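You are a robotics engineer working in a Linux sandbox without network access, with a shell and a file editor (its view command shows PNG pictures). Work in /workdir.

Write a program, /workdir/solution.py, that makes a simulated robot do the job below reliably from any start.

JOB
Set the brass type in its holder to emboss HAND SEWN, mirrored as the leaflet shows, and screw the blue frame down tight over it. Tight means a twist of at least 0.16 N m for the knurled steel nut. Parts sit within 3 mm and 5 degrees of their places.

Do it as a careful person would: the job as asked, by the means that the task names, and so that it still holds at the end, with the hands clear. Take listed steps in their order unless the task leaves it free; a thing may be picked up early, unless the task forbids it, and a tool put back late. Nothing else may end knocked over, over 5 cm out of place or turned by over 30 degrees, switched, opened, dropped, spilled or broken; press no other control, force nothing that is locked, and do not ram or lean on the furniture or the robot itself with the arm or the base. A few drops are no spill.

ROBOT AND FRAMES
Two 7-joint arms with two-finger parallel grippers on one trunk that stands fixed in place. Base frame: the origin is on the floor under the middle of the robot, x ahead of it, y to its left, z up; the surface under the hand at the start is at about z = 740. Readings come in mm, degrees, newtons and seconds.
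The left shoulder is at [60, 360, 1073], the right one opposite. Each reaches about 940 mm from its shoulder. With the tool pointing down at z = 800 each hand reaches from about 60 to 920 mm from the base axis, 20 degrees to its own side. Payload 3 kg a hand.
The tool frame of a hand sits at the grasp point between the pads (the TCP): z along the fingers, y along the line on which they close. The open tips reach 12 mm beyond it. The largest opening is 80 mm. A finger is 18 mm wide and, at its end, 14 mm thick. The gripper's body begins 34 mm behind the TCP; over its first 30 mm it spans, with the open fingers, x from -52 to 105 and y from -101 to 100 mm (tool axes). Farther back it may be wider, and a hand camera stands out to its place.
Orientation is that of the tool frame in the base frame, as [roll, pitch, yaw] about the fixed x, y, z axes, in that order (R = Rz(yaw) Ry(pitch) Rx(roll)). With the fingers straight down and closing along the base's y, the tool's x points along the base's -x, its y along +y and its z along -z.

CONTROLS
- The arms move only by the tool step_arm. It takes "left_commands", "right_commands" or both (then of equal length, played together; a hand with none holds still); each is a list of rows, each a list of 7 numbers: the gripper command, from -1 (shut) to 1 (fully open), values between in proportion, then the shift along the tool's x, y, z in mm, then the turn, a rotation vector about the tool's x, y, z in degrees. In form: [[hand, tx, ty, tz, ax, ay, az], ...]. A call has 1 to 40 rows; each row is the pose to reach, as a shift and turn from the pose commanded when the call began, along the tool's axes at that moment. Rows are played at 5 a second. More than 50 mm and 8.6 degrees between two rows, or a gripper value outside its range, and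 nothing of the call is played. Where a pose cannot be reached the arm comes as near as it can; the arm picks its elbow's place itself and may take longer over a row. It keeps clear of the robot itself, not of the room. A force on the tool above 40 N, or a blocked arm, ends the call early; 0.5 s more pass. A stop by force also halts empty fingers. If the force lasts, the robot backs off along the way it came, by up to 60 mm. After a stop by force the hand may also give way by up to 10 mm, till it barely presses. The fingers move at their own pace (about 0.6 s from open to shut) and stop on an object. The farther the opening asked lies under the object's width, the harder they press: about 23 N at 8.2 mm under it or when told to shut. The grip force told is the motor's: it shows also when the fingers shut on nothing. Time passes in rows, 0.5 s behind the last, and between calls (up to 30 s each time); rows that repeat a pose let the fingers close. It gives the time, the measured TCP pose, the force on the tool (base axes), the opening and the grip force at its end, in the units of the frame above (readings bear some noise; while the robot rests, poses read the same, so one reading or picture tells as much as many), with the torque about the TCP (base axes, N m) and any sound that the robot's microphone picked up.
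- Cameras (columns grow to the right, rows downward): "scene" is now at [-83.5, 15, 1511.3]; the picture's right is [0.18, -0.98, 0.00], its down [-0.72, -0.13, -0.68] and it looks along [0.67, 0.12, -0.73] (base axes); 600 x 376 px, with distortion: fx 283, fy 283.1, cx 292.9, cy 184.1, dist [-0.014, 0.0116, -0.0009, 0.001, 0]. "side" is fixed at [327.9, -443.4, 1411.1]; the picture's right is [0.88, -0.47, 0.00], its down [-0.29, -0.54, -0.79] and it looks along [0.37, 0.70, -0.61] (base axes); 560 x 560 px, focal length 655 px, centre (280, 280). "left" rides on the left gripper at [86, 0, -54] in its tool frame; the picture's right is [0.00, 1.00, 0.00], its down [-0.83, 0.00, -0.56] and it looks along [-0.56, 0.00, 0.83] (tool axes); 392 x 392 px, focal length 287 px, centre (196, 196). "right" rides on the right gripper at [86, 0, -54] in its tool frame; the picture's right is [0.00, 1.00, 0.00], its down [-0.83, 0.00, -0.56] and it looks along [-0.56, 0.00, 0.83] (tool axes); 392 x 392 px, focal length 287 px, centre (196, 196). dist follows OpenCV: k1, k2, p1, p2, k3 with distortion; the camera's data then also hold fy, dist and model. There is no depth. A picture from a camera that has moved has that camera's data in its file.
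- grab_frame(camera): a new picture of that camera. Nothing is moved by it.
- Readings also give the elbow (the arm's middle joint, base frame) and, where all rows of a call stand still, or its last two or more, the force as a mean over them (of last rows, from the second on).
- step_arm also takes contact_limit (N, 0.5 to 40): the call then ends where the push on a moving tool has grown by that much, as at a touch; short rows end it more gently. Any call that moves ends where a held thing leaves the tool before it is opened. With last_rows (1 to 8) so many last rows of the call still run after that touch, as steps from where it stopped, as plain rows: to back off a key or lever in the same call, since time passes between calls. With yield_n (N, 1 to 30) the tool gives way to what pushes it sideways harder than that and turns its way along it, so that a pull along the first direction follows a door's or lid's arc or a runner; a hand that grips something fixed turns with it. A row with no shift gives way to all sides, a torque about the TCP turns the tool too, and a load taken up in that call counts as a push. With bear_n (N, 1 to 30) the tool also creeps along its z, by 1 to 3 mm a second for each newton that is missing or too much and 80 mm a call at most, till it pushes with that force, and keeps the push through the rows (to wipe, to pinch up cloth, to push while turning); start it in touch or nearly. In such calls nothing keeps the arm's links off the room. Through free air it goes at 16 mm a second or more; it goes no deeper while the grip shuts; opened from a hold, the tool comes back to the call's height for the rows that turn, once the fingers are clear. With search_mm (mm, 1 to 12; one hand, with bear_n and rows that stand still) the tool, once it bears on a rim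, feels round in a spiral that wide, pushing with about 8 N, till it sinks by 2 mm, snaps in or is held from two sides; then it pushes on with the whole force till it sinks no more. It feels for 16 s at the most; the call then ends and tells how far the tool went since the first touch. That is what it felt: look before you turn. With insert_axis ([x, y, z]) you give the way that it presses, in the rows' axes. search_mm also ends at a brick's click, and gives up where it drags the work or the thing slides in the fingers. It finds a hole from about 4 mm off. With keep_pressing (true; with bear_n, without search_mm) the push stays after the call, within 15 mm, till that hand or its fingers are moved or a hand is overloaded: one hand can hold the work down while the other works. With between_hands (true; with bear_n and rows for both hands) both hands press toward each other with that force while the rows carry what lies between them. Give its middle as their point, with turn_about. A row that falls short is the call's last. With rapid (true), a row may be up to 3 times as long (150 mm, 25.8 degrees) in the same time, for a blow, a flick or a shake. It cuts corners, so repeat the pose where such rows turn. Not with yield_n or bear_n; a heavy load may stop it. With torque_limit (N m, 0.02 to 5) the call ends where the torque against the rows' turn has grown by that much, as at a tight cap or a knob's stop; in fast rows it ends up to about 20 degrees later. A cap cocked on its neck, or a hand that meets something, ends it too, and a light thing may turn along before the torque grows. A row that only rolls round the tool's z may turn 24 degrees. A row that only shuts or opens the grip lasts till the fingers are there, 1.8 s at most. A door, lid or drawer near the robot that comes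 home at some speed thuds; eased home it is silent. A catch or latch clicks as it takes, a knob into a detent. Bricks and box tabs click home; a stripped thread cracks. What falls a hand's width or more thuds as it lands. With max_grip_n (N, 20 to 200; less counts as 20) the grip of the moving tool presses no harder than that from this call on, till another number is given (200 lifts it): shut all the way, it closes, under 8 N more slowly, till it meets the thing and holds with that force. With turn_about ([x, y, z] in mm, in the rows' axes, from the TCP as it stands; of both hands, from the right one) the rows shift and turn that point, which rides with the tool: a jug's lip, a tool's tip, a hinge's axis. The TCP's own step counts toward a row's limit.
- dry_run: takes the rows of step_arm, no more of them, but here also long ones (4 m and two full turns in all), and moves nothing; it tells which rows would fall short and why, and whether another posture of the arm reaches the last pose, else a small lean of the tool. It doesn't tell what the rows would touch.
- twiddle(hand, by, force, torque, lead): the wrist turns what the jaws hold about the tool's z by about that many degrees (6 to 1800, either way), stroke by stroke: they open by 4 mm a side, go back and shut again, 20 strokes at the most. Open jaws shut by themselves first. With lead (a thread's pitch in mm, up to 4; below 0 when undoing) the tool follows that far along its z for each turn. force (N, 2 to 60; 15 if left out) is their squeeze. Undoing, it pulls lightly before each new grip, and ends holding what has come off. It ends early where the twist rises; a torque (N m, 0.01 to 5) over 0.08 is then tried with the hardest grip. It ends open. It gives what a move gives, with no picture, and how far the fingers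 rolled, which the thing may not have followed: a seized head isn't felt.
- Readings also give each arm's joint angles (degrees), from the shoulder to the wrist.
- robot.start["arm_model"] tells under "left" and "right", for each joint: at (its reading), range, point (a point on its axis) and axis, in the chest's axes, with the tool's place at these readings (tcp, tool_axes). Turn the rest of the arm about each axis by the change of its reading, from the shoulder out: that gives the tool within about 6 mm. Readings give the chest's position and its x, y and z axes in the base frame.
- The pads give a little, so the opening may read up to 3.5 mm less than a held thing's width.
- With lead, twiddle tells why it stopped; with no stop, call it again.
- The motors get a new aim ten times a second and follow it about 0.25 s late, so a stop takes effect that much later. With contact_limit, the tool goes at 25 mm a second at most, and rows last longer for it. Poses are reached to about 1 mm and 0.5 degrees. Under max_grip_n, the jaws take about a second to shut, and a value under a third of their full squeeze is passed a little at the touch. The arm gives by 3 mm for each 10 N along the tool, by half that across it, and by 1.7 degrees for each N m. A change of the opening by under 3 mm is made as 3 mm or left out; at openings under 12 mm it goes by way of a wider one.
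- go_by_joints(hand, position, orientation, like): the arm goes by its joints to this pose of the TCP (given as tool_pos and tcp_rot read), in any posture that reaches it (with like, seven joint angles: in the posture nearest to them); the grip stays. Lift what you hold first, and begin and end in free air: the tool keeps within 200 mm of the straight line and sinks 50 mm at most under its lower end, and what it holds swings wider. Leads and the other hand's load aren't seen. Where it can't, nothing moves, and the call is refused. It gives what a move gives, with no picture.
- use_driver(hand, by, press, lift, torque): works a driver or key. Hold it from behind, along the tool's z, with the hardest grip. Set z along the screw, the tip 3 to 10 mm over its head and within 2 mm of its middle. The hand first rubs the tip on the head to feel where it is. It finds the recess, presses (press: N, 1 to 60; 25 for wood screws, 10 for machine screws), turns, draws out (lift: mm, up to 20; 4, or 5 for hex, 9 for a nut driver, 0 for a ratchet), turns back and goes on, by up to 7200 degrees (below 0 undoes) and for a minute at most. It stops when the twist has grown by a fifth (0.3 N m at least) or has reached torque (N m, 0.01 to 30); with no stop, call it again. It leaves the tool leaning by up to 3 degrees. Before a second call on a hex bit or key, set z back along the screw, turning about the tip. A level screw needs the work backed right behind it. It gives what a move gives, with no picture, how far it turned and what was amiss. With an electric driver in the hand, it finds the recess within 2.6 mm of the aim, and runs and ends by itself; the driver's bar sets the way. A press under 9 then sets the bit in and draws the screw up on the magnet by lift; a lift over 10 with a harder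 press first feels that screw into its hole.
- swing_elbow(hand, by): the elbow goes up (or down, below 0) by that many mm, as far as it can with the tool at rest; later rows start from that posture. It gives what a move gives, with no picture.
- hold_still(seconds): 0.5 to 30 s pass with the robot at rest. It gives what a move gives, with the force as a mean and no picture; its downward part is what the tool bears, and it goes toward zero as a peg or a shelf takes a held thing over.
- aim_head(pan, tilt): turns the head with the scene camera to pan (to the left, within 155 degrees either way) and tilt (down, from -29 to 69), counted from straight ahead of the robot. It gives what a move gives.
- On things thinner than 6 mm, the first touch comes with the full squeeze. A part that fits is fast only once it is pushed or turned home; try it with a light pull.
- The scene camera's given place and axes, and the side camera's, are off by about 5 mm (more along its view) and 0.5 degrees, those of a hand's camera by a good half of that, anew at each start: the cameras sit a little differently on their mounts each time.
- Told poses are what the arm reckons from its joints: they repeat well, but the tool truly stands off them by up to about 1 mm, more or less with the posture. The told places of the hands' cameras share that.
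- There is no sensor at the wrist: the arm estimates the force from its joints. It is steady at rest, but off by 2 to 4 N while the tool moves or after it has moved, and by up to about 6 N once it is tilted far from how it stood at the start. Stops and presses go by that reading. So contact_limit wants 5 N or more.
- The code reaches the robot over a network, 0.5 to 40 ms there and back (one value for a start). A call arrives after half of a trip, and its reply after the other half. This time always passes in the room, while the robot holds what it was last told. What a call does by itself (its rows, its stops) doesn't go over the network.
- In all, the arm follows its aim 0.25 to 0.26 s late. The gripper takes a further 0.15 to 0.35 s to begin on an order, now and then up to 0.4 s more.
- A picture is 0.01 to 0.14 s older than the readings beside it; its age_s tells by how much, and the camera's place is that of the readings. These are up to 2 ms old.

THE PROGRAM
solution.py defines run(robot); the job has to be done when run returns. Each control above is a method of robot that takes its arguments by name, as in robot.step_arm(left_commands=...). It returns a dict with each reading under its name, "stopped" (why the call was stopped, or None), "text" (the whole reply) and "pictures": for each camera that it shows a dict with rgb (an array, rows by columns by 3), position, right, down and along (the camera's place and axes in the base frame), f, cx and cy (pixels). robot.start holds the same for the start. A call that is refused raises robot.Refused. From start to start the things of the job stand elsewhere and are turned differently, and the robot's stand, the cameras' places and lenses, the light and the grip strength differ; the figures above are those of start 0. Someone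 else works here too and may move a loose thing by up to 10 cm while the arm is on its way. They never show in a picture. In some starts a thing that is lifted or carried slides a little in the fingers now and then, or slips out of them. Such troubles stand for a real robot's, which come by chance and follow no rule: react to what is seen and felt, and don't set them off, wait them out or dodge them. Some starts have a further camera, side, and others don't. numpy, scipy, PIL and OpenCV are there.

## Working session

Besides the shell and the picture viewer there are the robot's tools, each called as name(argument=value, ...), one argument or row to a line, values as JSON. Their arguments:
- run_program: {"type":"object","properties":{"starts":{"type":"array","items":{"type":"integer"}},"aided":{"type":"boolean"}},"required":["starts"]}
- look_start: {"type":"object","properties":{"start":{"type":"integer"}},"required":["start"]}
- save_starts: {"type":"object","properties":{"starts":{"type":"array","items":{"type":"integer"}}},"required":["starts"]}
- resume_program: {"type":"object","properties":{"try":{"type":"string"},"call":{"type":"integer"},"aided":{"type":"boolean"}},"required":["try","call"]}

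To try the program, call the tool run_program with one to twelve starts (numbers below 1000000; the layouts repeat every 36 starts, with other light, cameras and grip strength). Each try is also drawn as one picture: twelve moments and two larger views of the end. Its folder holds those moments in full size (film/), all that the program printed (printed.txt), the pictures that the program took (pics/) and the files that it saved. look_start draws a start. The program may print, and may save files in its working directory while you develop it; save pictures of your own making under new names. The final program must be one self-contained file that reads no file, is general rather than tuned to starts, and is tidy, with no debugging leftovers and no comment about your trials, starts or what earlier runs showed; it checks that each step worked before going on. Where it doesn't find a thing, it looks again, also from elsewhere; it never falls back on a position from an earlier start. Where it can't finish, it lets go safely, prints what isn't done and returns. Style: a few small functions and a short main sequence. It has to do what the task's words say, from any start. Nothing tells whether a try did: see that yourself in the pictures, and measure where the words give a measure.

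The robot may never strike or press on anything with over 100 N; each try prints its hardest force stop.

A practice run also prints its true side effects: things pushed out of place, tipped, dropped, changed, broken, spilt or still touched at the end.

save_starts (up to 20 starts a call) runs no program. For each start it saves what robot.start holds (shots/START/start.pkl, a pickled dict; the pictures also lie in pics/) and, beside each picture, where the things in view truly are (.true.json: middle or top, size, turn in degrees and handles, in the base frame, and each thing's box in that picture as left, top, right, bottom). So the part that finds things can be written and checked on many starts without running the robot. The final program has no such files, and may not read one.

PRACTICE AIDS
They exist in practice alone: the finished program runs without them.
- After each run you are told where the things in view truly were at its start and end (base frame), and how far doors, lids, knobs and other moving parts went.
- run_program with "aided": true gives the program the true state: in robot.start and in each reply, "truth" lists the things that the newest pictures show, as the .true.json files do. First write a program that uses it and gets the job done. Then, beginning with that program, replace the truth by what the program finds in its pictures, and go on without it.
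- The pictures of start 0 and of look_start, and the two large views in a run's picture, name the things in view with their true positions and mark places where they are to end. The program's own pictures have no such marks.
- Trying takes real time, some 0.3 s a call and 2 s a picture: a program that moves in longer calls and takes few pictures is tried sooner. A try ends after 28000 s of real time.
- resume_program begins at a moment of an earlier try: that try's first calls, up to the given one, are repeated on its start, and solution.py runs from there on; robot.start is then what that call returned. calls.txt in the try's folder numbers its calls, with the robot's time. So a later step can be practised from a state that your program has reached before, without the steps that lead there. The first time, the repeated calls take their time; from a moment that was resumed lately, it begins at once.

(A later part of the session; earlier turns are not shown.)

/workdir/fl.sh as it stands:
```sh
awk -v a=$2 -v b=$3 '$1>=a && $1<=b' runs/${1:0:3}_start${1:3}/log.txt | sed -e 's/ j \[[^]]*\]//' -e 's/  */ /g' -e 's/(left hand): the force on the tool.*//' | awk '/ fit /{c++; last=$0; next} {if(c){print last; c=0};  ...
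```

```bash
cd /workdir; cat src/i_job.py
```

```text
# ---------------------------------------------------------------- the job

def sight_holder(bench, view):
    """Measures where the holder's long edges run in a picture. Its ends show too little to go by."""
    pose = bench.holder.pose
    others = [(t.shape, t.pose) for t in bench.things()[1:]] + [(view.arm.load.shape, view.tool @ inv(view.arm.grip))]
    shifted, turned = [fit(HOLDER, pose, [view], (0.01, 2, 0.01, 0.01, 0.01, yaw), pose, (6, 4, 3, 2), others)
                       for yaw in (0.01, 1)]
    pose, met = shifted if shifted[1] > turned[1] - 0.06 else turned
    if met < 0.3:
        raise Lost(bench.holder, "the holder is no longer where it was")
    bench.holder.pose = pose


def sight_stud(bench, view, side):
    """Measures where a stud stands out of the frame, and moves the holder's place to suit."""
    foot = apply(bench.holder.pose, [side * STUD, 0, DECK + 5])
    start = shift(*foot) @ turn(z=heading(view.camera[:3, 3] - foot))
    spread = (3, 3, 0.01, 0.01, 0.01, 0.01)
    met, pose = best_of(fit(STUD_END, start @ shift(x, y), [view], spread, reaches=(4, 3, 2))[::-1]
                        for x, y in grid([-2, 0, 2], [-2, 0, 2]))
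    if met < 0.5:
        raise Lost(bench.holder, "the holder is no longer where it was")
    bench.holder.pose = pose @ inv(start) @ bench.holder.pose


def hover(bench, place, above):
    """Brings the load near a place on the holder, and measures how it is held. Returns the picture."""
    arm = bench.left
    bench.travel(arm, bench.holder.pose @ shift(*above) @ place @ arm.grip)
    view = arm.look()
    if check_grip(arm, view) < 0.3:
        raise Trouble(f"the {arm.load.name} sits badly in the fingers")
    return view


def lower(bench, place, start, tries, step, margin, force=9):
    """Lowers the load from start above a place on the holder, at each of these offsets till it sinks to within margin.

    Returns the height over the place at which it seems to sit.
    """
    arm = bench.left
    for x, y in tries:
        goal = bench.holder.pose @ shift(x, y) @ place @ arm.grip
        arm.move(shift(z=start) @ goal)
        arm.move(shift(z=-1) @ goal, step, contact_limit=force)
        height = (inv(bench.holder.pose) @ arm.pose @ inv(arm.grip) - place)[2, 3]
        if height < margin:
            return height
        arm.move(shift(z=start - height) @ arm.aim)
    raise Lost(bench.holder, f"the {arm.load.name} does not go down into its place")


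def shows(view, part, others):
    """Whether a picture shows a part at its pose: a letter by its sign, any other part by its edges."""
    if part.name in GLYPHS:
        return sign_match(part.name, part.pose, view) > 0.55
    top = apply(part.pose, grid(range(-4, 5), range(-8, 9), [26]))
    if part.name == "blank" and view.sample(view.brass, top[None]).mean() < 0.6:
        return False
    starts = [part.pose @ shift(x, y) for x, y in grid((0, -2, 2), (0, -2, 2) if part.name == "nut" else [0])]
    return any(fit(part.shape, start, [view], (1, 1, 0.3, 0.3, 0.3, 1), None, (3, 2, 2), others)[1] > 0.42
               for start in starts)


def seated(bench, part, place):
    """Whether a part sits in its place on the holder, seen from above or else from aside. If so, it is noted there."""
    arm, others = bench.left, [(thing.shape, thing.pose) for thing in bench.things()]
    part.pose = bench.holder.pose @ place
    for pose in (arm.aim, *(shift(z=10) @ arm.aim @ shift(-15, y) for y in (30, -30))):
        if shows(bench.views(arm, [pose])[0], part, others):
            bench.fitted.append((part, place))
            return True
    return False


def set_block(bench, index):
    """Sets a block in the channel, close against the one before it."""
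    arm, sign = bench.left, ROW[index]
    width = SIGNS[sign][0]
    slot = shift(sum(SIGNS[s][0] for s in ROW[:index]) + (width - CHANNEL) / 2, 0, FLOOR)
    aside = np.clip(10.5 - width / 2, 0, 3.5) if index else 0

    def choices(block):
        places = [slot @ turn(z=spin) for spin in ((0, 180) if sign in SYMMETRIC else (0,))]
        tools = [slot @ shift(aside, 0, BLOCK_GRIP) @ turn(z=spin) @ DOWN for spin in (0, 180)]
        pairs = [(inv(place) @ tool, bench.holder.pose @ place) for tool in tools for place in places]
        return sorted(pairs, key=lambda pair: max(arm.strain(block.pose @ pair[0]), arm.strain(pair[1] @ pair[0])))

    goal = fetch(bench, sign, choices)
    place = inv(bench.holder.pose) @ goal
    sight_holder(bench, hover(bench, place, (0, 0, 45)))
    last = index == len(ROW) - 1
    room = 0.6 if last else 3
    height = lower(bench, place, 36, [(room + x, y) for x, y in ((0, 0), (1, 0), (0, 1), (0, -1), (-1, 0))], 5, 5)
    if not last:
        arm.move(bench.holder.pose @ shift(-1.2, 0, height) @ place @ arm.grip, 1.2)
    block = arm.load
    let_go(bench, arm, 30)
    if not seated(bench, block, place):
        raise Lost(block, f"the {sign} does not sit in its place")


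def set_frame(bench):
    """Lays the frame over the type and onto the studs."""
    bench.frame = bench.frame or find_fallen_frame(overview(bench, *next(bench.outlooks)))
    arm, frame = bench.left, bench.frame
    heights = bench.heights(frame)
    place = shift(z=DECK) @ turn(z=0 if frame.pose[:3, 0] @ bench.holder.pose[:3, 0] > 0 else 180)
    spins = sorted((turn(), turn(z=180)), key=lambda spin: arm.strain(frame.pose @ spin @ DOWN))
    grips = [spin @ shift(x, 0, 12.4) @ DOWN for x in (-14, 14, -40, 40) for spin in spins]
    grips.sort(key=lambda grip: bench.failures(frame.pose @ grip))
    for grip, opening in product(grips, (56, 50)):
        grasp = grasp_at(arm, heights, frame.pose, grip, opening, 1.5)
        if grasp and bench.can_visit(arm, [grasp.tool, bench.holder.pose @ place @ grasp.grip]):
            break
    else:
        raise Lost(frame, "the frame cannot be grasped where it seems to lie")
    take(bench, frame, grasp)
    bench.frame = None
    hover(bench, place, (0, 70 * np.sign(apply(inv(bench.holder.pose), frame.middle)[1]), 50))
    arm.move(bench.holder.pose @ shift(z=45) @ place @ arm.grip)
    sight_holder(bench, arm.look())
    lower(bench, place, 26, [(0, 0), (0, 1), (0, -1), (1, 0), (-1, 0), (1, 1), (-1, -1), (1, -1), (-1, 1)], 3, 5)
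    let_go(bench, arm, 54)
    if not seated(bench, frame, place):
        raise Lost(frame, "the frame does not sit in its place")


def start_nut(bench, place):
    """Feels for the tip of a stud with the held nut, till that sinks onto the thread."""
    arm = bench.left
    sight_stud(bench, hover(bench, place, (0, 0, 24)), np.sign(place[0, 3]))
    tries = np.r_[grid([0, -1.3, 1.3], [0], [0]), grid([-0.7, 0.7], [-1.2, 1.2], [0]), grid([-2.6, 2.6], [0], [0])]
    if tilt(arm.grip @ DOWN) < 6:
        lower(bench, place, 6.5, (tries @ (place @ arm.grip)[:3, :3].T)[:, :2], 1, 1.6, 6)
        check_grip(arm, arm.look())
    if tilt(arm.grip @ DOWN) > 6:
        raise Trouble("the nut sits aslant in the fingers")


def rolled(start, axis, angle, step, sink=0.0):
    """Poses that turn the tool clockwise about the upright through the point axis, as it sinks."""
    count = int(abs(angle) / step + 0.99)
    shares = np.arange(1, count + 1) / max(count, 1)
    return [shift(*axis) @ shift(z=-sink * k) @ turn(z=-angle * k) @ inv(shift(*axis)) @ start for k in shares]


def twist(arm, point, yaw, angle, step):
    """Grips the nut afresh with the hand at a point and heading, turns it and lets go.

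    Returns the twist at the end of the turn: what the wrist's reading falls by as the fingers open.
    """
    start = shift(*point) @ turn(z=arm.yaw(arm.aim)) @ DOWN
    arm.play(arm.path(arm.aim, start) + rolled(start, point, arm.yaw(start) - yaw, 22))
    arm.set_fingers(SHUT)
    if arm.width < 17:
        raise Trouble("the nut came off its stud")
    arm.play(rolled(arm.aim, point, angle, step, PITCH * angle / 360))
    held = arm.torque[2]
    arm.set_fingers(29)
    return held - arm.torque[2]


def run_down(bench, place):
    """Screws the started nut down, till several short twists have each met the twist asked for."""
    arm = bench.left
    x, y, top = (bench.holder.pose @ place)[:3, 3]
    seat, wound = TABLE + DECK + 5, arm.yaw(arm.aim)
    arm.play(rolled(arm.aim, (arm.pose @ inv(arm.grip))[:3, 3], 160, 8), bear_n=4)
    arm.load = None
    arm.set_fingers(29)
    for height in np.arange(top - 0.5, seat - 0.3, -PITCH * STROKE / 360):
        twist(arm, [x, y, height + NUT_GRIP + 1], wound, STROKE, 19)
    point, twists = [x, y, seat + NUT_GRIP + 0.8], []
    for _ in range(6):
        twist(arm, point, wound, STROKE, 19)
        twists += [twist(arm, point, wound - STROKE + 7.5 * k, 10, 2) for k in range(8)]
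        if sum(value > TIGHT for value in twists) >= 3:
            return
    raise Missing("the nut does not get tight")


def screw_nut(bench, side):
    """Starts a nut on one of the studs, runs it down onto the frame and tightens it."""
    arm = bench.left
    stud = apply(bench.holder.pose, [side * STUD, 0, STUD_TOP - 3])
    wound = arm.easy_yaw(stud) + STROKE / 2

    def choices(nut):
        grips = [(spin, shift(z=NUT_GRIP) @ turn(z=spin) @ DOWN) for spin in range(0, 360, 15)]
        grips.sort(key=lambda g: arm.strain(nut.pose @ g[1]) + 400 * abs((nut.pose @ g[1])[2, 1]))
        return [(grip, shift(*stud) @ turn(z=wound - spin)) for spin, grip in grips if nut.shape is NUT]

    place = inv(bench.holder.pose) @ fetch(bench, "nut", choices)
    nut = arm.load
    start_nut(bench, place)
    run_down(bench, place)
    let_go(bench, arm, 32)
    if not seated(bench, nut, shift(side * STUD, 0, DECK + 5)):
        raise Missing("the nut is tight, but not down on the frame")


def empty_hands(bench):
    """Sets down what the hands hold and lifts them clear. Returns the things that have dropped, each with where."""
    dropped = []
    for arm in bench.arms:
        if arm.load and arm.width < 6:
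            dropped.append((arm.load, arm.pose[:3, 3]))
        elif arm.load:
            put_aside(bench, arm)
        if gap(arm.pose, arm.rest) > 30:
            let_go(bench, arm, max(arm.opening, arm.width + 8))
    return dropped


def check_row(bench):
    """Looks whether the blocks at the open end of the row still stand. Returns those that don't."""
    upset = []
    while 0 < len(bench.fitted) < len(ROW):
        block, place = bench.fitted.pop()
        over = bench.holder.pose @ place @ shift(z=BLOCK_GRIP + 45)
        bench.travel(bench.left, min((over @ DOWN, over @ turn(z=180) @ DOWN), key=bench.left.strain))
        if seated(bench, block, place):
            break
        upset.append(block)
    return upset


def recover(bench, trouble):
    """Empties the hands, looks whether the work has suffered, and looks for what has gone astray."""
    astray = empty_hands(bench)
    if isinstance(trouble, Lost) and trouble.thing is bench.holder:
        find_holder_again(bench)
    elif isinstance(trouble, Lost):
        astray.append((trouble.thing, trouble.thing.middle))
    astray += [(block, block.middle) for block in check_row(bench)[:1]]
    for thing, point in astray:
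        bench.forget(thing)
        if thing.name == "frame":
            bench.frame = find_fallen_frame(look_over(bench, point))
        else:
            note_spots(bench, look_over(bench, point), point)


def find_holder_again(bench):
    """Looks whether the holder has moved; with the frame on it, by that frame."""
    views, old = look_over(bench, bench.holder.middle), bench.holder.pose
    shape, colour, height = (HOLDER, "grey", 0) if "frame" in bench.needed else (FRAME, "blue", DECK)
    near = np.linalg.norm(MAP - old[:3, 3], axis=2) < 260
    patch = find_bar((chart(views, colour, DECK) + chart(views, "brass", DECK)) * near, height)
    met, pose = best_of(seek(shape, start, views) for start in (shift(z=height) @ old, patch))
    if met < 0.4:
        raise Lost(bench.holder, "the holder is not to be seen")
    pose = shift(z=-height) @ pose @ turn(z=0 if swing(pose, old) < 90 else 180)
    if gap(pose, old) > 1.5 or swing(pose, old) > 0.6:
        bench.holder.pose = pose


def next_step(bench):
    done = len(bench.fitted)
    if bench.holder is None:
        survey(bench)
    elif done < len(ROW):
        set_block(bench, done)
    elif done == len(ROW):
        set_frame(bench)
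    else:
        screw_nut(bench, -1 if done == len(ROW) + 1 else 1)
    bench.tried.clear()


def assemble(bench):
    """Does step after step; after a mishap it sets things right and goes on from there."""
    mishap = None
    while bench.needed:
        try:
            if mishap:
                recover(bench, mishap)
            mishap = None
            next_step(bench)
        except Trouble as trouble:
            print("Setting right:", trouble)
            mishap = trouble
            bench.mishaps += 1
            if bench.mishaps > 30:
                raise Missing("it went wrong time and again") from trouble


def run(robot):
    bench = Bench(robot)
    try:
        assemble(bench)
    except (Missing, robot.Refused) as trouble:
        print(f"Stopped, as {trouble}. Not in place:", ", ".join(bench.needed))
        with suppress(Trouble, Missing, robot.Refused):
            empty_hands(bench)
    for arm in bench.arms:
        with suppress(Trouble, robot.Refused):
            bench.park(arm)
```

```bash
cd /workdir; bash fl.sh 034269 640 830 210
```

```text
 641.3 #365 . l 19 [450.3 57.2 814.8] F [-0.7 -0.2 -2.1] Tz 0.12 w 30.6 0.0 
 641.3 #366 pic 91
 641.3 #366 fit <[450.6 61.2 -0.1] y88.7 t0.0> met 0.85 moved [-0.4 -0.7 0. ] [ 0. 0. -0.6] [('diamond ', [450.0, 61.0, 756.0], 89.0, 0)]
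 644.2 #367 . l 8 {'contact_limit': 12} [450.4 57.9 765.7] F [-0.9 0.2 -2.8] Tz 0.06 w 30.6 0.0 
 645.5 #368 . l 2 [450.5 57.9 765.2] F [-0.5 1.2 -3.1] Tz 0.07 w 20.7 20.9 
 645.5 #368 hover <[84.2 0. 12. ] y180.0 t0.0> (0 0 45)
 648.7 #369 . l 13 [725. 64. 823.7] F [-1.1 0.4 -2.8] Tz 0.14 w 20.7 21.1 
 648.7 #370 pic 92
 648.7 #370 check_grip left 
 648.7 #370 fit <[725.9 84.9 56.1] y89.2 t33.8> met 0.48 moved [ 6.7 -0.4 0.7] [ -0.1 -13.6 -0.1] [('diamond ', [725.0, 67.0, 810.0], 89.0, 0)]
 648.7 #370 check_grip -> 0.81
 648.7 #370 hover -> 
 648.7 #370 fit <[726.9 152.7 -0. ] y-90.8 t0.0> met 0.86 moved [-0. 0.2 -0. ] [-0. 0. 0.] [('type hol', [774.0, 152.0, 758.0], -91.0, 0)]
 648.7 #370 lower <[84.2 0. 12. ] y180.0 t0.0> 36 ((0.60 0) (1.60 0) (0.60 1) (0.60 -1)) 5 5
 650.0 #371 . l 3 [725.7 64.2 816.5] F [-0.2 -0.4 -4.2] Tz 0.15 w 20.7 21.5 
 652.5 #372 . l 10 {'contact_limit': 9} [726. 64.1 781.1] F [-2.4 0.6 0.4] Tz 0.11 w 20.7 21.2 
 652.5 #372 lower -> 0.50
 653.9 #373 . l 2 [726. 64.1 781. ] F [ 0.1 -1.3 -1.9] Tz 0.04 w 29.6 0.0 
 655.4 #374 . l 5 [726. 64.8 825.5] F [ 0.3 0.1 -2.1] Tz 0.24 w 29.6 0.0 
 655.4 #374 seated diamond<[450.6 61.2 -0.1] y88.7 t0.0> <[84.2 0. 12. ] y180.0 t0.0>
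 657.3 #375 . l 3 [726.2 64.4 825.9] F [ 0. 1.2 -2.9] Tz 0.2 w 79.6 0.1 
 657.3 #376 pic 93
 657.3 #376 seated -> True
 657.3 #376 set_frame 
 657.3 #377 take frame<[591.5 162. 14. ] y-85.7 t0.0> G(left <[590.4 175.9 26.4] y94.3 t180.0> o56)
 659.7 #378 . l 9 [590. 175.7 816.2] F [ 0.5 1.2 -3.1] Tz 0.06 w 55.8 0.1 
 659.7 #379 pic 94
 659.7 #379 fit <[591.9 161.7 14. ] y-85.7 t0.0> met 0.72 moved [0.3 0.4 0. ] [-0. -0. 0.] [('blue cla', [592.0, 161.0, 756.0], -86.0, 0), ('frame re', [592.0, 161.0, 747.0], -86.0, 0)]
 662.6 #380 . l 8 {'contact_limit': 12} [591.2 175.9 766.8] F [ 1.3 0.8 -3.3] Tz 0.08 w 55.8 0.0 
 664.4 #381 . l 2 [591.3 176. 766.8] F [ 1.2 0.7 -3.1] Tz 0.1 w 43.9 21.1 
 664.4 #381 hover <[ 0. 0. 23.] y0.0 t0.0> (0 -70.00 50)
 666.5 #382 . l 8 [657.9 168.9 826.4] F [-1.9 0.7 -5.7] Tz 0.19 w 43.9 20.6 
 666.5 #383 pic 95
 666.5 #383 check_grip left 
 666.5 #383 fit <[657.6 162.7 62.2] y-90.7 t19.5> met 0.12 moved [-0.2 -0.2 0.7] [-0.1 -0.5 -0. ] []
 666.5 #383 check_grip -> 0.79
 666.5 #383 hover -> 
 668.1 #384 . l 4 [727.2 166.6 820.4] F [-0.8 0.2 -6.8] Tz 0.11 w 43.9 21.0 
 668.1 #385 pic 96
 668.1 #385 fit <[726.6 152.7 -0. ] y-91.0 t0.0> met 0.63 moved [-0. -0.3 0. ] [-0. 0. -0.2] [('type hol', [774.0, 152.0, 758.0], -91.0, 0)]
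 668.1 #385 lower <[ 0. 0. 23.] y0.0 t0.0> 26 ((0 0) (0 1) (0 -1) (1 0)) 3 5
 669.3 #386 . l 3 [727.1 166. 801.1] F [-0.4 2.1 -5.8] Tz 0.11 w 43.9 20.9 
 671.4 #387 . l 12 {'contact_limit': 9} [726.2 164.8 785. ] F [ 2.9 -2.5 -2.1] Tz 0.09 w 20.7 21.1 stopped in row 8 (left hand): the held thing left the tool; the commanded pose is now the measured one 
 672.5 #388 . l 3 [725.2 164.9 799.7] F [ 1.4 -3.2 -6.3] Tz 0.04 w 20.7 21.2 
 673.6 #389 . l 3 [725.7 165.1 799.7] F [-1.9 -5. -5.5] Tz 0.08 w 20.7 20.9 
 675.9 #390 . l 12 {'contact_limit': 9} [726.7 164.9 785.1] F [ 1.3 -2.5 -4.9] Tz 0.1 w 20.7 21.2 stopped in row 9 
 677.0 #391 . l 3 [726.3 165. 800.3] F [ 1. -4.4 -7.5] Tz 0.06 w 20.7 20.3 
 678.1 #392 . l 3 [725.9 165.1 800.4] F [ 1.8 -6.8 -7.5] Tz 0.06 w 20.7 20.8 
 680.5 #393 . l 12 {'contact_limit': 9} [726.7 164.9 785.1] F [-0.5 1.1 -5.5] Tz 0.12 w 20.7 21.4 stopped in row 9 
 681.6 #394 . l 3 [726.7 164.9 800.1] F [ 0.1 0.6 -5.7] Tz -0.03 w 20.7 20.9 
 682.7 #395 . l 3 [726.4 164.9 800.8] F [-0.6 -1.8 -6.4] Tz 0.01 w 20.7 21.3 
 685.1 #396 . l 12 {'contact_limit': 9} [727.3 165. 784.9] F [-0.8 -0.9 -6.1] Tz 0.04 w 20.7 21.3 stopped in row 9 
 686.2 #397 . l 3 [727. 165. 800.4] F [ 1.5 -2.7 -6.7] Tz 0.03 w 20.7 20.6 
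 687.3 #398 . l 3 [726.9 165.2 800.6] F [ 2.4 -6.3 -7.6] Tz 0.03 w 20.7 21.1 
 689.7 #399 . l 12 {'contact_limit': 9} [726.8 165.2 784.9] F [ 0.4 -0.7 -6.2] Tz 0.13 w 20.7 21.1 stopped in row 9 
 690.8 #400 . l 3 [726.5 165. 800.8] F [-1.6 -2.3 -7.5] Tz -0.03 w 20.7 21.3 
 691.9 #401 . l 3 [727.9 164.9 800.7] F [-0.9 -2.1 -5.9] Tz -0.06 w 20.7 20.6 
 694.2 #402 . l 12 {'contact_limit': 9} [727.4 165. 784.9] F [-1.5 -3.4 -6. ] Tz 0.14 w 20.7 21.0 stopped in row 9 
 695.3 #403 . l 3 [728.4 165. 800.9] F [-0.8 -3.7 -8.4] Tz -0.04 w 20.7 20.9 
 696.4 #404 . l 3 [727.3 165.3 800.9] F [ 0.4 -8.9 -7.9] Tz -0.02 w 20.7 21.4 
 698.8 #405 . l 12 {'contact_limit': 9} [727.2 164.8 784.9] F [ 0. 1.2 -3.9] Tz 0.16 w 20.7 20.8 stopped in row 9 
 699.9 #406 . l 3 [726.8 164.9 801.1] F [-0.5 -1.4 -6.6] Tz 0.11 w 20.7 20.4 
 701.0 #407 . l 3 [726.6 165.1 801.3] F [ 0.3 -4.1 -7.1] Tz 0.12 w 20.7 21.1 
 703.4 #408 . l 12 {'contact_limit': 9} [726.6 165. 785.1] F [ 1.8 -2.3 -4.4] Tz 0.21 w 20.7 21.1 stopped in row 9 
 704.5 #409 . l 3 [726.2 165.3 799.9] F [ 2.3 -2.9 -5.7] Tz 0.01 w 20.7 21.0 
 705.6 #410 . l 3 [726.3 165.6 800.2] F [ 0.1 -7.6 -5.5] Tz 0.04 w 20.7 21.2 
 707.4 #411 . l 12 {'contact_limit': 9} [727.4 165. 791.9] F [-0.5 -0.9 -6.8] Tz 0.06 w 20.7 21.1 stopped in row 6 
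 708.5 #412 . l 3 [727. 165.1 802.1] F [-2.3 0.6 -7.3] Tz 0.04 w 20.7 20.9 
 708.5 #412 PRINT Setting right: the frame does not go down into its place
 708.5 #412 recover the frame does not go down into its place
 708.5 #412 put_aside left
 708.5 #413 set_down left <[591.9 161.7 14. ] y-85.7 t0.0>
 711.0 #414 . l 10 [590.9 175.9 779.1] F [-0.2 1.9 -8.1] Tz -0.04 w 20.7 21.2 
 712.6 #415 . l 13 {'contact_limit': 7} [591.2 176.2 776.6] F [-0.1 3.1 -5.9] Tz -0.01 w 20.7 21.2 stopped in row 5 
 713.9 #416 . l 2 [591.2 176.2 776.7] F [-0.4 2.9 -3.3] Tz 0.01 w 32.6 0.0 
 715.4 #417 . l 5 [590.7 176.6 821.8] F [-1.6 0.6 -3.1] Tz 0.06 w 32.6 0.1 
 716.7 #418 . l 2 [590.8 176.5 821.8] F [-1.6 0.6 -2.9] Tz 0.06 w 40.8 0.2 
 718.2 #419 . l 5 [590.8 176.3 866.5] F [-1.2 0.4 -2.4] Tz -0.01 w 40.8 0.3 
 718.2 #419 find_holder_again 
 718.2 #419 look_over [775.6 151.8 758.5]
 720.6 #421 . l 9 [ 711.8 150.3 1010.3] F [-0.1 0. -2.9] Tz 0.05 w 79.6 0.0 
 720.6 #422 pic 97
 722.7 #423 . l 8 [ 734.8 346.5 1010.2] F [ 0.3 0.4 -4.1] Tz 0.04 w 79.6 0.1 
 722.7 #424 pic 98
 722.7 #424 look_over -> ( )
 722.7 #424 check_row 
 722.7 #424 check_row -> ()
 722.7 #424 set_frame 
 722.7 #425 take frame<[591.9 161.7 14. ] y-85.7 t0.0> G(left <[590.8 175.6 26.4] y94.3 t180.0> o56)
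 726.6 #426 . l 12 [589.6 175. 817.2] F [-0.6 -2.2 -2.4] Tz 0.06 w 55.8 0.0 
 726.6 #427 pic 99
 726.6 #427 fit <[592.3 163.6 14. ] y-86.0 t0.0> met 0.69 moved [-1.9 0.6 0. ] [-0. -0. -0.3] [('blank sp', [592.0, 163.0, 757.0], -86.0, 0), ('blue cla', [592.0, 163.0, 757.0], -86.0, 0), ('frame re', [592.0, 
 729.6 #428 . l 8 {'contact_limit': 12} [591.7 177.9 766.1] F [ 0.2 -1. -1.2] Tz 0.18 w 55.8 0.1 
 731.5 #429 . l 2 [591.7 178. 766.2] F [ 0.2 -0.8 -1.5] Tz 0.19 w 43.9 21.0 
 731.5 #429 hover <[ 0. 0. 23.] y0.0 t0.0> (0 -70.00 50)
 732.6 #430 . l 8 [619.1 174.1 835.8] F [-0.5 1.4 -2. ] Tz 0.13 w 0.0 12.6 stopped in row 3 (left hand): the held thing left the tool; the commanded pose is now the measured one 
 732.6 #430 PRINT Setting right: the frame slipped out of the fingers
 732.6 #430 recover the frame slipped out of the fingers
 733.9 #431 . l 2 [619.2 174.3 835.5] F [-0.1 1.2 -1.9] Tz 0.15 w 8.2 0.2 
 735.4 #432 . l 5 [619.1 173.8 881.1] F [ 0.8 1.1 -4.2] Tz 0.08 w 8.2 0.2 
 735.4 #432 check_row 
 735.4 #432 check_row -> ()
 735.4 #432 look_over [619.1 174.1 835.8]
 739.6 #434 . l 18 [ 619.4 109.8 1010.4] F [-0.7 1.1 -1.9] Tz 0.08 w 79.9 0.1 
 739.6 #435 pic 100
 741.7 #436 . l 8 [ 423.2 141. 1009.1] F [-2.5 -0.8 -2.1] Tz 0.08 w 79.9 0.1 
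 741.7 #437 pic 101
 741.7 #437 look_over -> ( )
 741.7 #437 find_fallen_frame ( )
 741.7 #437 find_fallen_frame -> frame<[593.1 164.5 14. ] y-85.9 t0.0>
 741.7 #437 set_frame 
 741.7 #438 take frame<[593.1 164.5 14. ] y-85.9 t0.0> G(left <[594.1 150.5 26.4] y94.1 t180.0> o56)
 749.1 #439 . l 19 [594.5 149.6 816.6] F [ 0.1 -0.4 -1.9] Tz 0.09 w 56.1 0.0 
 749.1 #440 pic 102
 749.1 #440 fit <[593.5 162.5 14. ] y-85.8 t0.0> met 0.74 moved [ 2. 0.2 -0. ] [-0. -0. 0.1] [('blank sp', [592.0, 163.0, 757.0], -86.0, 0), ('blue cla', [593.0, 163.0, 757.0], -86.0, 0), ('frame re', [592.0, 1
 752.0 #441 . l 8 {'contact_limit': 12} [594.2 148.7 767. ] F [ 0. -2.1 -1.6] Tz 0.0 w 56.1 0.1 
 753.3 #442 . l 2 [594.2 148.7 767. ] F [-0.1 -2. -1.6] Tz -0.01 w 43.9 20.9 
 753.3 #442 hover <[ 0. 0. 23.] y0.0 t0.0> (0 -70.00 50)
 755.5 #443 . l 8 [656. 140.5 825.6] F [ 0.9 1. -4.6] Tz 0.13 w 43.9 21.2 
 755.5 #444 pic 103
 755.5 #444 check_grip left 
 755.5 #444 fit <[655.7 160.8 71.1] y-92.0 t18.6> met 0.17 moved [-0.2 -0.6 1.1] [-0.5 -1.2 -0.9] [('blue cla', [656.0, 155.0, 816.0], -91.0, 0)]
 755.5 #444 check_grip -> 0.64
 755.5 #444 hover -> 
 757.0 #445 . l 4 [726.7 139.9 820.9] F [-2. 1.7 -4.6] Tz 0.07 w 43.9 21.0 
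 757.0 #446 pic 104
 757.0 #446 fit <[727. 152.7 -0. ] y-90.8 t0.0> met 0.88 moved [-0. 0.4 0. ] [ 0. -0. 0.1] [('type hol', [774.0, 152.0, 758.0], -91.0, 0)]
 757.0 #446 lower <[ 0. 0. 23.] y0.0 t0.0> 26 ((0 0) (0 1) (0 -1) (1 0)) 3 5
 758.2 #447 . l 3 [727.4 139.8 802. ] F [-0.7 0. -4.8] Tz 0.17 w 43.9 21.4 
 761.1 #448 . l 12 {'contact_limit': 9} [727.4 138.9 776. ] F [-0.4 -2.3 -0.4] Tz 0.23 w 43.9 21.1 
 761.1 #448 lower -> 0.30
 762.0 #449 . l 2 [728. 138.4 776.3] F [ 0.5 1.4 -3.2] Tz 0.06 w 53.7 0.1 
 763.5 #450 . l 5 [727.8 138.2 821.2] F [ 1.1 0.3 -1.7] Tz 0.12 w 53.7 0.1 
 763.5 #450 seated frame<[593.5 162.5 14. ] y-85.8 t0.0> <[ 0. 0. 23.] y0.0 t0.0>
 765.0 #451 . l 3 [727.8 138.1 821.2] F [ 1.1 0.3 -1.6] Tz 0.12 w 79.6 0.1 
 765.0 #452 pic 105
 765.0 #452 fit <[727.2 152.9 23.3] y-90.9 t0.0> met 0.83 moved [-0.2 0.1 0.3] [ 0. -0. 0.1] [('blue cla', [727.0, 154.0, 765.0], -91.0, 0)]
 765.0 #452 seated -> True
 765.0 #452 screw_nut -1
 765.0 #453 take nut<[508. 220.5 0.3] y-36.2 t0.0> G(left <[508. 220.5 13.9] y113.8 t180.0> o31)
 767.8 #454 . l 11 [507.7 220.5 804. ] F [ 1.7 -2.6 -3.6] Tz 0.08 w 31.3 0.0 
 767.8 #455 pic 106
 767.8 #455 fit <[508.1 221.1 0.3] y-36.2 t0.0> met 0.73 moved [-0.3 0.5 0. ] [-0. -0. -0.] [('knurled ', [508.0, 220.0, 745.0], 110.0, 0)]
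 770.7 #456 . l 8 {'contact_limit': 12} [508.7 221.5 754.3] F [ 0.3 -0.6 -3.3] Tz 0.05 w 31.3 0.0 
 772.0 #457 . l 2 [508.7 221.6 754.3] F [ 0.4 -0.5 -3.3] Tz 0.06 w 20.4 21.1 
 772.0 #457 start_nut <[-128.5 -0. 34. ] y164.3 t0.0>
 772.0 #457 hover <[-128.5 -0. 34. ] y164.3 t0.0> (0 0 24)
 776.6 #458 . l 20 [729.6 281.1 812.7] F [ 0.1 1. -2.9] Tz 0.07 w 20.4 21.3 
 776.6 #459 pic 107 ([730.0, 282.0, 804.0], -139.0, 1)
 776.6 #459 check_grip left 
 776.6 #459 fit <[725.3 277.3 51. ] y73.7 t14.2> met 0.25 moved [ 1.7 -0.7 0.2] [-2.8 -5. 0. ] [('knurled ', [730.0, 282.0, 804.0], -139.0, 1)]
 776.6 #459 check_grip -> 0.58
 776.6 #459 hover -> 
 776.6 #459 fit <[728.5 280.7 28. ] y-134.6 t0.0> met 0.78 moved [-1.1 -2.2 -0. ] [-0. 0. 0.] []
 776.6 #459 lower <[-128.5 -0. 34. ] y164.3 t0.0> 6.50 1 1.60 6
 777.8 #460 . l 3 [726.7 279.4 794.5] F [ 2.3 0.1 -2.8] Tz 0.04 w 20.4 21.0 
 779.9 #461 . l 10 {'contact_limit': 6} [726.7 279.3 788.5] F [ 1.1 1.8 -1.6] Tz 0.16 w 20.4 20.7 stopped in row 8 
 779.9 #461 lower -> 0.50
 779.9 #462 pic 108 ([728.0, 281.0, 779.0], -136.0, 0)
 779.9 #462 check_grip left 
 779.9 #462 fit <[723.4 276. 26.2] y74.0 t13.2> met 0.34 moved [ 1.4 -0.9 -0. ] [-3.3 -5.7 -0. ] [('knurled ', [728.0, 281.0, 779.0], -136.0, 0)]
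 779.9 #462 check_grip -> 0.66
 784.5 #463 . l 20 {'bear_n': 4} [729.1 282.8 788.1] F [-2. 3. 3.2] Tz -0.01 w 20.4 21.6 
 786.2 #464 . l 2 [729.1 282.8 788.2] F [ 2.3 0. -1.9] Tz 0.01 w 28.6 0.0 
 786.2 #464 twist left (728.51 280.73 788.09) 43.40 190.00 19
 788.5 #465 . l 9 [728.3 280.7 785.6] F [-0.9 0.2 -2.7] Tz 0.05 w 28.6 0.1 
 789.8 #466 . l 2 [728.1 280.7 785.3] F [-0.6 -0.8 -1.8] Tz 0.12 w 21.4 21.3 
 792.4 #467 . l 10 [728.3 280.8 784.6] F [-1.8 3.4 -1.3] Tz 0.02 w 21.4 20.8 
 793.7 #468 . l 2 [728.8 279.7 784.6] F [ 0.3 0.6 -2.7] Tz 0.05 w 29.2 0.0 
 793.7 #468 twist -> -0.03
 793.7 #468 twist left (728.51 280.73 787.57) 43.40 190.00 19
 796.2 #469 . l 10 [728.6 279.7 784.5] F [-0.2 0.8 -1.9] Tz 0.2 w 29.2 0.1 
 797.5 #470 . l 2 [728.2 280.5 784.3] F [-2.5 2.4 -2.4] Tz 0.18 w 21.1 21.0 
 800.0 #471 . l 10 [728.3 280.8 783.8] F [-1. 5.1 -2.1] Tz 0.13 w 21.1 21.3 
 802.2 #472 . l 2 [728.3 280.9 783.9] F [-0.4 1.1 -1.9] Tz 0.18 w 28.9 0.1 
 802.2 #472 twist -> -0.05
 802.2 #472 twist left (728.51 280.73 787.04) 43.40 190.00 19
 804.8 #473 . l 10 [728.5 279.7 784.6] F [ 0.3 -0.4 -1.4] Tz -0.06 w 28.9 0.1 
 806.1 #474 . l 2 [727.9 280.7 784.5] F [-0.9 0.8 -2.4] Tz -0.17 w 20.4 20.5 
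 808.6 #475 . l 10 [728.7 280.9 783.7] F [ 0.6 4.2 -3.8] Tz -0.05 w 20.4 20.6 
 809.9 #476 . l 2 [728.1 279.8 783.6] F [-0.9 1.5 -3.2] Tz 0.11 w 28.6 0.2 
 809.9 #476 twist -> -0.16
 809.9 #476 twist left (728.51 280.73 786.51) 43.40 190.00 19
 812.4 #477 . l 10 [727.8 280.2 783.1] F [ 0.1 1.3 -1.4] Tz 0.11 w 28.6 0.0 
 813.7 #478 . l 2 [727.8 280.2 783.1] F [-1.7 0.1 -2.9] Tz 0.11 w 21.1 20.8 
 816.2 #479 . l 10 [727.4 280.1 782.6] F [-5.6 1.3 -1.6] Tz 0.0 w 20.4 21.5 
 818.2 #480 . l 2 [727.4 280.2 782.7] F [ 0.2 -0.2 -2. ] Tz -0.03 w 28.6 0.1 
 818.2 #480 twist -> 0.03
 818.2 #480 twist left (728.51 280.73 785.98) 43.40 190.00 19
 820.7 #481 . l 10 [728.3 279.7 782.6] F [ 0.1 1.9 -1.8] Tz 0.02 w 28.6 0.1 
 822.0 #482 . l 2 [727.9 280.2 782.7] F [-3.8 -1. -2.9] Tz 0.06 w 21.1 21.7 
 824.5 #483 . l 10 [727.1 280.2 782.3] F [-4.2 1.2 -2.7] Tz 0.05 w 20.4 21.3 
 826.1 #484 . l 2 [727.2 280.2 782.4] F [ 0.3 -0.1 -2.4] Tz 0.03 w 28.6 0.1 
 826.1 #484 twist -> 0.02
 826.1 #484 twist left (728.51 280.73 785.45) 43.40 190.00 19
 828.6 #485 . l 10 [728.1 279.2 782.3] F [-1.9 0.6 -0.4] Tz -0.02 w 28.6 0.0 
 829.9 #486 . l 2 [727.6 280. 782.3] F [-4. 0.3 0. ] Tz -0.03 w 21.1 20.3 
```

```bash
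cd /workdir; cat src/h_handle.py
```

```text
# ---------------------------------------------------------------- taking things up and setting them down

# How a block may be set down: upright, on an edge of its foot from which it rights itself, or on one of its sides.
ATTITUDES = [turn(), turn(x=20), turn(x=-20), turn(y=90), turn(y=-90), turn(x=100), turn(x=-100)]
BLOCK_GRIP, NUT_GRIP = 25.0, 13.6       # height of the TCP over a part's sole
HELD = (1, 0.3, 0.2, 0.4, 0.5, 0.3)     # the spread of a held thing's pose, in the tool's axes
SLID = (4, 0.3, 2, 0.4, 6, 0.3)         # the same, if it has slid between the fingers


@dataclass
class Grasp:
    arm: Arm
    tool: np.ndarray
    opening: float
    grip: np.ndarray                    # the tool's pose in the thing's frame


def workable(tool, roll=0.6):
    """Whether the hand points down enough, with its camera not too low."""
    return abs(tool[2, 1]) < roll and -0.66 < tool[2, 0] < 0.88 and tool[2, 2] < -0.45


def grasp_at(arm, heights, pose, grip, opening, slack):
    """The grasp with this grip, lifted by up to slack to clear what is about; None if there is none."""
    tool = pose @ grip
    if not arm.reaches(tool):
        return None
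    lift = max(0, 1.2 - min(clearance(heights, tool @ shift(z=back), opening) for back in (0, -16)))
    tool = shift(z=lift) @ tool
    return Grasp(arm, tool, opening, inv(pose) @ tool) if lift <= slack else None


def square_grips(part, pose):
    """Grips on two opposite sides of a part, each with a cost and an attitude in which it can set the part down."""
    nut = part.name == "nut"
    for spin, lean in product(range(0, 360, 30 if nut else 90), range(-180, 180, 5)):
        grip = shift(z=NUT_GRIP if nut else BLOCK_GRIP) @ turn(z=spin) @ turn(y=lean) @ DOWN
        if workable(pose @ grip):
            for attitude in ATTITUDES[:1] if nut else ATTITUDES:
                if workable(attitude @ grip, 0.1):
                    yield tilt(attitude) + 10 * (spin % 180 > 0 and not nut), grip, attitude


def loose_grips(part, pose):
    """Grips from any side, which do for carrying a part as it lies; each with a cost and that attitude."""
    x, y, _ = apply(pose, part.shape.middle)
    top, attitude = apply(pose, part.shape.corners)[:, 2].max(), at([0, 0, 0], pose)
    for yaw, lean, aside in product(range(0, 360, 10), range(-40, 61, 10), (0, -8, 8)):
        grip = inv(pose) @ shift(x, y, top - 5) @ turn(z=yaw) @ shift(x=lean / 6 + aside) @ turn(y=lean) @ DOWN
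        yield 150 + 6 * abs(aside) + 3 * np.degrees(np.arccos(abs(grip[:3, 1]).max() - 1e-9)), grip, attitude


def span(thing, grip):
    """The opening that a thing fills."""
    return 2 * abs(apply(inv(grip), thing.shape.corners)[:, 1]).max()


def bites(grasp, part, heights):
    """Whether the pads meet enough of a part as they shut, and catch nothing else."""
    outline = cv2.convexHull(np.float32(apply(inv(grasp.grip), part.shape.corners)[:, ::2]))
    area, _ = cv2.intersectConvexConvex(outline, np.float32([(-9, -9), (9, -9), (9, 12), (-9, 12)]))
    return area > 65 and clearance(heights, grasp.tool, span(part, grasp.grip) - 8) > 0


def ways_to_move(bench, part, pose, heights):
    """Grasps on a part that lies at pose, each with the attitude in which it can be set down; the best first."""
    ways = [(4 * play - cost - tilt(pose @ grip @ DOWN) / 2 - 400 * bench.failures(pose @ grip), play, grip, attitude)
            for cost, grip, attitude in [*square_grips(part, pose), *loose_grips(part, pose)] for play in (9, 4)]
    for (_, play, grip, attitude), arm in product(ranked(ways), bench.arms):
        grasp = grasp_at(arm, heights, pose, grip, span(part, grip) + play, 20)
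        if grasp and bites(grasp, part, heights):
            yield grasp, attitude


def free_places(bench, heights):
    """Points on the bare table with room around them, before both arms; the best first."""
    bare = bench.bare * (cv2.resize(heights, MAP.shape[1::-1], interpolation=cv2.INTER_AREA) == 0)
    room = np.minimum(cv2.distanceTransform(np.uint8(bare), cv2.DIST_L2, 5) * CELL, 110)
    worth = np.where(room > 45, room - np.linalg.norm(MAP[..., :2] - [450, 60], axis=2) / 3, -999)
    return peaks(np.float32(worth), -60, 50)[:6]


def resting_places(bench, part, attitude):
    """Poses in which to leave a part in this attitude: first those from which the left hand can go on with it."""
    low = apply(attitude, part.shape.corners)[:, 2].min() - part.shape.corners[:, 2].min()
    centred = at(-apply(attitude, part.shape.middle) * [1, 1, 0] - [0, 0, low], attitude)
    heights, upright, others = bench.heights(), tilt(attitude) < 50, []
    for place in free_places(bench, heights):
        if upright:
            best = heading(bench.holder.pose[:, 0]) - heading(attitude[:, 0])
        else:
            best = bench.left.easy_yaw(place) - 70 - heading(attitude[:, 2])
        for yaw in sorted(range(-150, 181, 30), key=abs)[:12 if upright else 5]:
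            pose = shift(*place) @ turn(z=best + yaw) @ centred
            ways = islice(ways_to_move(bench, part, pose, heights), 1)
            if upright or any(tilt(then) < tilt(attitude) - 45 for _, then in ways):
                yield pose
            else:
                others.append(pose)
    yield from others


def approach(bench, arm, thing, tool):
    """Brings the hand over a thing and takes a last look at where that is. Returns the tool's pose, set right by it."""
    bench.tried.append(tool)
    bench.travel(arm, shift(z=50) @ tool)
    pose, met = fit(thing.shape, thing.pose, [arm.look()], FLAT, reaches=(7, 5, 4, 3, 2))
    if met < 0.4 or gap(pose, thing.pose) > 6:
        raise Lost(thing, f"the {thing.name} is no longer where it was")
    tool, thing.pose = pose @ inv(thing.pose) @ tool, pose
    return tool


def take(bench, thing, grasp):
    """Takes a thing up."""
    arm = grasp.arm
    arm.opening = grasp.opening
    tool = approach(bench, arm, thing, grasp.tool)
    near = tool @ shift(z=-16)
    if arm.play(arm.path(arm.aim, near, 12) + arm.path(near, tool, 6) + [tool] * 2, contact_limit=12):
        raise Lost(thing, f"the fingers met something on their way to the {thing.name}")
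    arm.set_fingers(SHUT)
    if not 8 < arm.width < min(grasp.opening - 2, span(thing, grasp.grip) + 3.5):
        raise Lost(thing, f"the fingers did not shut on the {thing.name}")
    x, _, z, _ = inv(tool) @ arm.pose[:, 3]
    arm.load, arm.grip = thing, grasp.grip @ shift(x, 0, z)
    bench.forget(thing)


def check_grip(arm, view):
    """Measures how the load sits in the fingers now. Returns the share of its edges that are met."""
    def fitted(spread, doubt, x, z=0, lean=0):
        start = view.tool @ shift(x, 0, z) @ turn(y=lean) @ inv(arm.grip)
        pose, met = fit(arm.load.shape, start, [view], spread, view.tool, (8, 6, 4, 3, 2))
        return met - doubt - swing(view.tool, pose @ arm.grip) / 200, met, pose

    fits = [fitted(HELD, 0, x) for x in (-1.5, 0, 1.5)]
    _, met, pose = best_of(fits + [fitted(SLID, 0.1, *start) for start in grid([-3, 0, 3], [0, 4, 8], [-20, 0, 20])])
    arm.grip = inv(pose) @ view.tool
    return met


def let_go(bench, arm, opening):
    """Takes the push off the hand as it opens, and lifts it."""
    arm.load, arm.opening = None, opening
    arm.play([arm.pose] * 2)
    bench.travel(arm, shift(z=45) @ arm.aim)


def set_down(bench, arm, pose):
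    """Sets the load on the table at pose, and looks how it came to rest."""
    part = arm.load
    bench.travel(arm, shift(z=12) @ pose @ arm.grip)
    arm.move(shift(z=-3) @ pose @ arm.grip, 1.5, contact_limit=7)
    let_go(bench, arm, arm.width + 12)
    bench.tried.clear()
    if part.name == "frame":
        bench.frame = part
    else:
        inspect(bench, part.kind, np.r_[apply(pose, part.shape.middle)[:2], TABLE])


def find_place(bench, grasp, poses, heights, visits):
    """The first of the poses at which the arm can let go of what it holds, after these visits."""
    for pose in poses:
        there = grasp_at(grasp.arm, heights, pose, grasp.grip, grasp.opening, 3 if tilt(pose) < 30 else 10)
        if there and bench.can_visit(grasp.arm, visits + [there.tool]):
            return there.tool @ inv(grasp.grip)
    return None


def put_aside(bench, arm):
    """Stands the load on a free place of the table; the frame goes back to where it lay."""
    part, heights = arm.load, bench.heights(arm.load)
    poses = [part.pose] if part.name == "frame" else resting_places(bench, part, turn())
    pose = find_place(bench, Grasp(arm, arm.pose, arm.width + 8, arm.grip), poses, heights, [])
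    if pose is None:
        raise Missing(f"there is no room for the {part.name}")
    set_down(bench, arm, pose)


def restage(bench, part):
    """Moves a part to where the left hand can take it better, standing it up if that can be done.

    Returns whether there was a way to do so.
    """
    heights, places = bench.heights(part), {}
    for grasp, attitude in islice(ways_to_move(bench, part, part.pose, heights), 400):
        if not bench.can_visit(grasp.arm, [grasp.tool]):
            continue
        if id(attitude) not in places:
            places[id(attitude)] = list(islice(resting_places(bench, part, attitude), 24 if tilt(attitude) < 50 else 8))
        pose = find_place(bench, grasp, places[id(attitude)], heights, [grasp.tool])
        if pose is not None:
            take(bench, part, grasp)
            set_down(bench, grasp.arm, pose)
            return True
    return False


def way_out(corners, heights):
    """The short slide that gives a body with these corners the most room."""
    free = np.uint8(heights < corners[:, 2].min() - TABLE + 3)
    room = cv2.distanceTransform(free, cv2.DIST_L2, 5) - cv2.distanceTransform(1 - free, cv2.DIST_L2, 5)
    ways = circle(35, 0, count=36)
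    return max(ways, key=lambda way: sum(read_map(room, corners + way / k).min() for k in (1, 2, 4, 8)))


def slide_out(bench, part):
    """Draws a hemmed-in part toward the open, with the shut fingertips on its top. Returns whether there was a way."""
    heights, corners = bench.heights(part), apply(part.pose, part.shape.corners)
    way, top = way_out(corners, heights), shift(*part.middle[:2], corners[:, 2].max() + 12)
    for aside, yaw, arm in product((0, 5), sorted(range(-170, 180, 10), key=abs), bench.arms):
        tool = top @ turn(z=arm.easy_yaw(part.middle) + yaw) @ shift(x=aside) @ DOWN
        clear = all(clearance(heights, shift(*way * k) @ tool, SHUT) > 0 for k in (0, 0.5, 1))
        if clear and bench.can_visit(arm, [tool]):
            arm.opening = SHUT
            tool = approach(bench, arm, part, tool)
            arm.move(shift(z=6) @ tool, 12, contact_limit=12)
            arm.move(shift(z=-4) @ tool, 1.5, contact_limit=6)
            arm.play([arm.aim] * 5 + arm.path(arm.aim, shift(*way) @ arm.aim, 3), bear_n=7)
            let_go(bench, arm, SHUT)
            bench.forget(part)
            inspect(bench, part.kind, part.middle + way / 2)
            return True
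    return False


def grasp_for(bench, part, choices):
    """A grasp of the left hand that takes a part straight to its place, and that place; None if there is none."""
    arm, heights = bench.left, bench.heights(part)
    for play, (grip, goal) in product((10, 6), choices(part)):
        tool = part.pose @ grip
        if workable(tool) and not bench.failures(tool) and clearance(bench.ground, goal @ grip, 30) > 0:
            grasp = grasp_at(arm, heights, part.pose, grip, 21 + play, 2)
            if grasp and bites(grasp, part, heights) and bench.can_visit(arm, [grasp.tool, goal @ grip]):
                return grasp, goal
    return None


def fetch(bench, name, choices):
    """Gets a part into the left hand, once the holder is clear of strays. Returns the pose that it is to go to.

    choices(part) lists the grips that will do, each with such a pose.
    """
    for _ in range(18):
        parts, strays = find_parts(bench, name), bench.strays()
        for part in parts:
            if part.name == name and not strays and (way := grasp_for(bench, part, choices)):
                take(bench, part, way[0])
                return way[1]
        parts = strays or parts
        if not any(move(bench, part) for move in (restage, slide_out) for part in parts):
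            raise Lost(parts[0], f"the {parts[0].name} cannot be grasped where it seems to lie")
        if strays and (upset := check_row(bench)):
            raise Lost(upset[0], f"the {upset[0].name} has left its place")
    raise Missing(f"the {name} does not come to hand")
```

```bash
cd /workdir; cat src/d_arm.py
```

```text
# ---------------------------------------------------------------- arms

SHUT = 0.0


class Arm:
    """One arm with its gripper and its camera."""

    def __init__(self, robot, name):
        self.robot, self.name = robot, name
        self.side = 1 if name == "left" else -1
        self.shoulder = np.add(robot.start["chest position"], robot.start["arm_model"][name]["point"][0])
        self.rest = shift(620, self.side * 580, TABLE + 340) @ DOWN
        self.lens = np.eye(4)           # from the camera's told place to its true one
        self.balance = None             # undoes the camera's colour cast
        self.load = None                # the thing in the fingers
        self.grip = None                # the pose of the tool in that thing's frame
        self.read(robot.start)
        self.aim, self.opening = self.pose, 80.0

    def read(self, reply):
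        self.pose = shift(*reply[self.name + "_tool_pos"])
        self.pose[:3, :3] = Rotation.from_euler("xyz", reply[self.name + "_tcp_rot"], degrees=True).as_matrix()
        self.width = reply[self.name + "_gripper_width"]
        self.torque = np.array(reply[self.name + "_torque"])
        self.wound = abs(reply[self.name + "_joint angles"][2]) > 45

    def unwind(self):
        """Brings the joints back to the middle of their ranges, with the hand at its rest."""
        angles = Rotation.from_matrix(self.rest[:3, :3]).as_euler("xyz", degrees=True)
        with suppress(self.robot.Refused):
            self.read(self.robot.go_by_joints(hand=self.name, position=self.rest[:3, 3].tolist(),
                                              orientation=angles.tolist(), like=[-20, 15, 0, 100, 0, 65, -20]))
            self.aim = self.pose

    def easy_yaw(self, point):
        """The tool's heading in the middle of the wrist's range."""
        return heading(point - self.shoulder) - self.side * 45

    def yaw(self, pose):
        """The tool's heading, counted so that it runs through the wrist's range without a jump."""
        easy, level = self.easy_yaw(pose[:3, 3]), pose @ DOWN
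        return easy + wrap(heading([level[0, 0] + level[1, 1], level[1, 0] - level[0, 1]]) - easy)

    def strain(self, pose):
        """How far a pose turns the wrist from the middle of its range."""
        return abs(self.yaw(pose) - self.easy_yaw(pose[:3, 3]))

    def reaches(self, pose):
        """A quick guess whether the arm can take a pose."""
        flange = apply(pose, [0, 0, -207]) - self.shoulder
        wrist = flange - 88 * unit(flange - pose[:3, 2] * (flange @ pose[:3, 2]))
        return 205 < np.linalg.norm(wrist) < 714 and self.strain(pose) < 145

    def path(self, start, goal, step=45.0):
        """Poses from start to goal, one for each row."""
        yaws = np.array([self.yaw(start), self.yaw(goal)])
        leans = np.array([rotvec(turn(z=-yaw) @ pose @ DOWN) for yaw, pose in zip(yaws, (start, goal))])
        angle = abs(yaws[1] - yaws[0]) + np.linalg.norm(leans[1] - leans[0])
        count = int(max(gap(start, goal) / step, angle / 8)) + 1
        mixes = [np.array([1 - k / count, k / count]) for k in range(1, count + 1)]
        return [at(mix @ [start[:3, 3], goal[:3, 3]], turn(z=mix @ yaws) @ turn(*mix @ leans) @ DOWN) for mix in mixes]

    def rows(self, poses):
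        """The command that follows the poses, with turns that count on past half a circle."""
        rows, turned = [], np.zeros(3)
        for move in (inv(self.aim) @ pose for pose in poses):
            short = rotvec(move)
            turned = min(short, short - 360 * unit(short), key=lambda option: np.linalg.norm(option - turned))
            rows.append([min(self.opening, 80) / 40 - 1, *move[:3, 3], *turned])
        return {self.name + "_commands": np.array(rows).tolist()}

    def can_follow(self, poses):
        try:
            return "fall short" not in self.robot.dry_run(**self.rows(poses[::-(2 + len(poses) // 40)][::-1]))["text"]
        except self.robot.Refused:
            return False

    def play(self, poses, **options):
        """Follows the poses. Returns why the arm stopped, if it did."""
        for first in range(0, len(poses), 21):
            part = poses[first:first + 21]
            reply = self.robot.step_arm(**self.rows(part), **options)
            self.read(reply)
            short = gap(self.pose, part[-1]) > 12 or swing(self.pose, part[-1]) > 8
            stopped = reply["stopped"] or ("it fell short" if short else None)
            self.aim = self.pose if stopped or "bear_n" in options else part[-1]
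            if self.load and self.width < 6:
                raise Trouble(f"the {self.load.name} slipped out of the fingers")
            if stopped:
                return stopped
        return None

    def move(self, goal, step=45.0, **options):
        return self.play(self.path(self.aim, goal, step) + [goal] * 2, **options)

    def set_fingers(self, opening):
        self.opening = opening
        self.play([self.aim] * 2)

    def look(self):
        return View(self.robot.grab_frame(camera=self.name)["pictures"][self.name], self)
```

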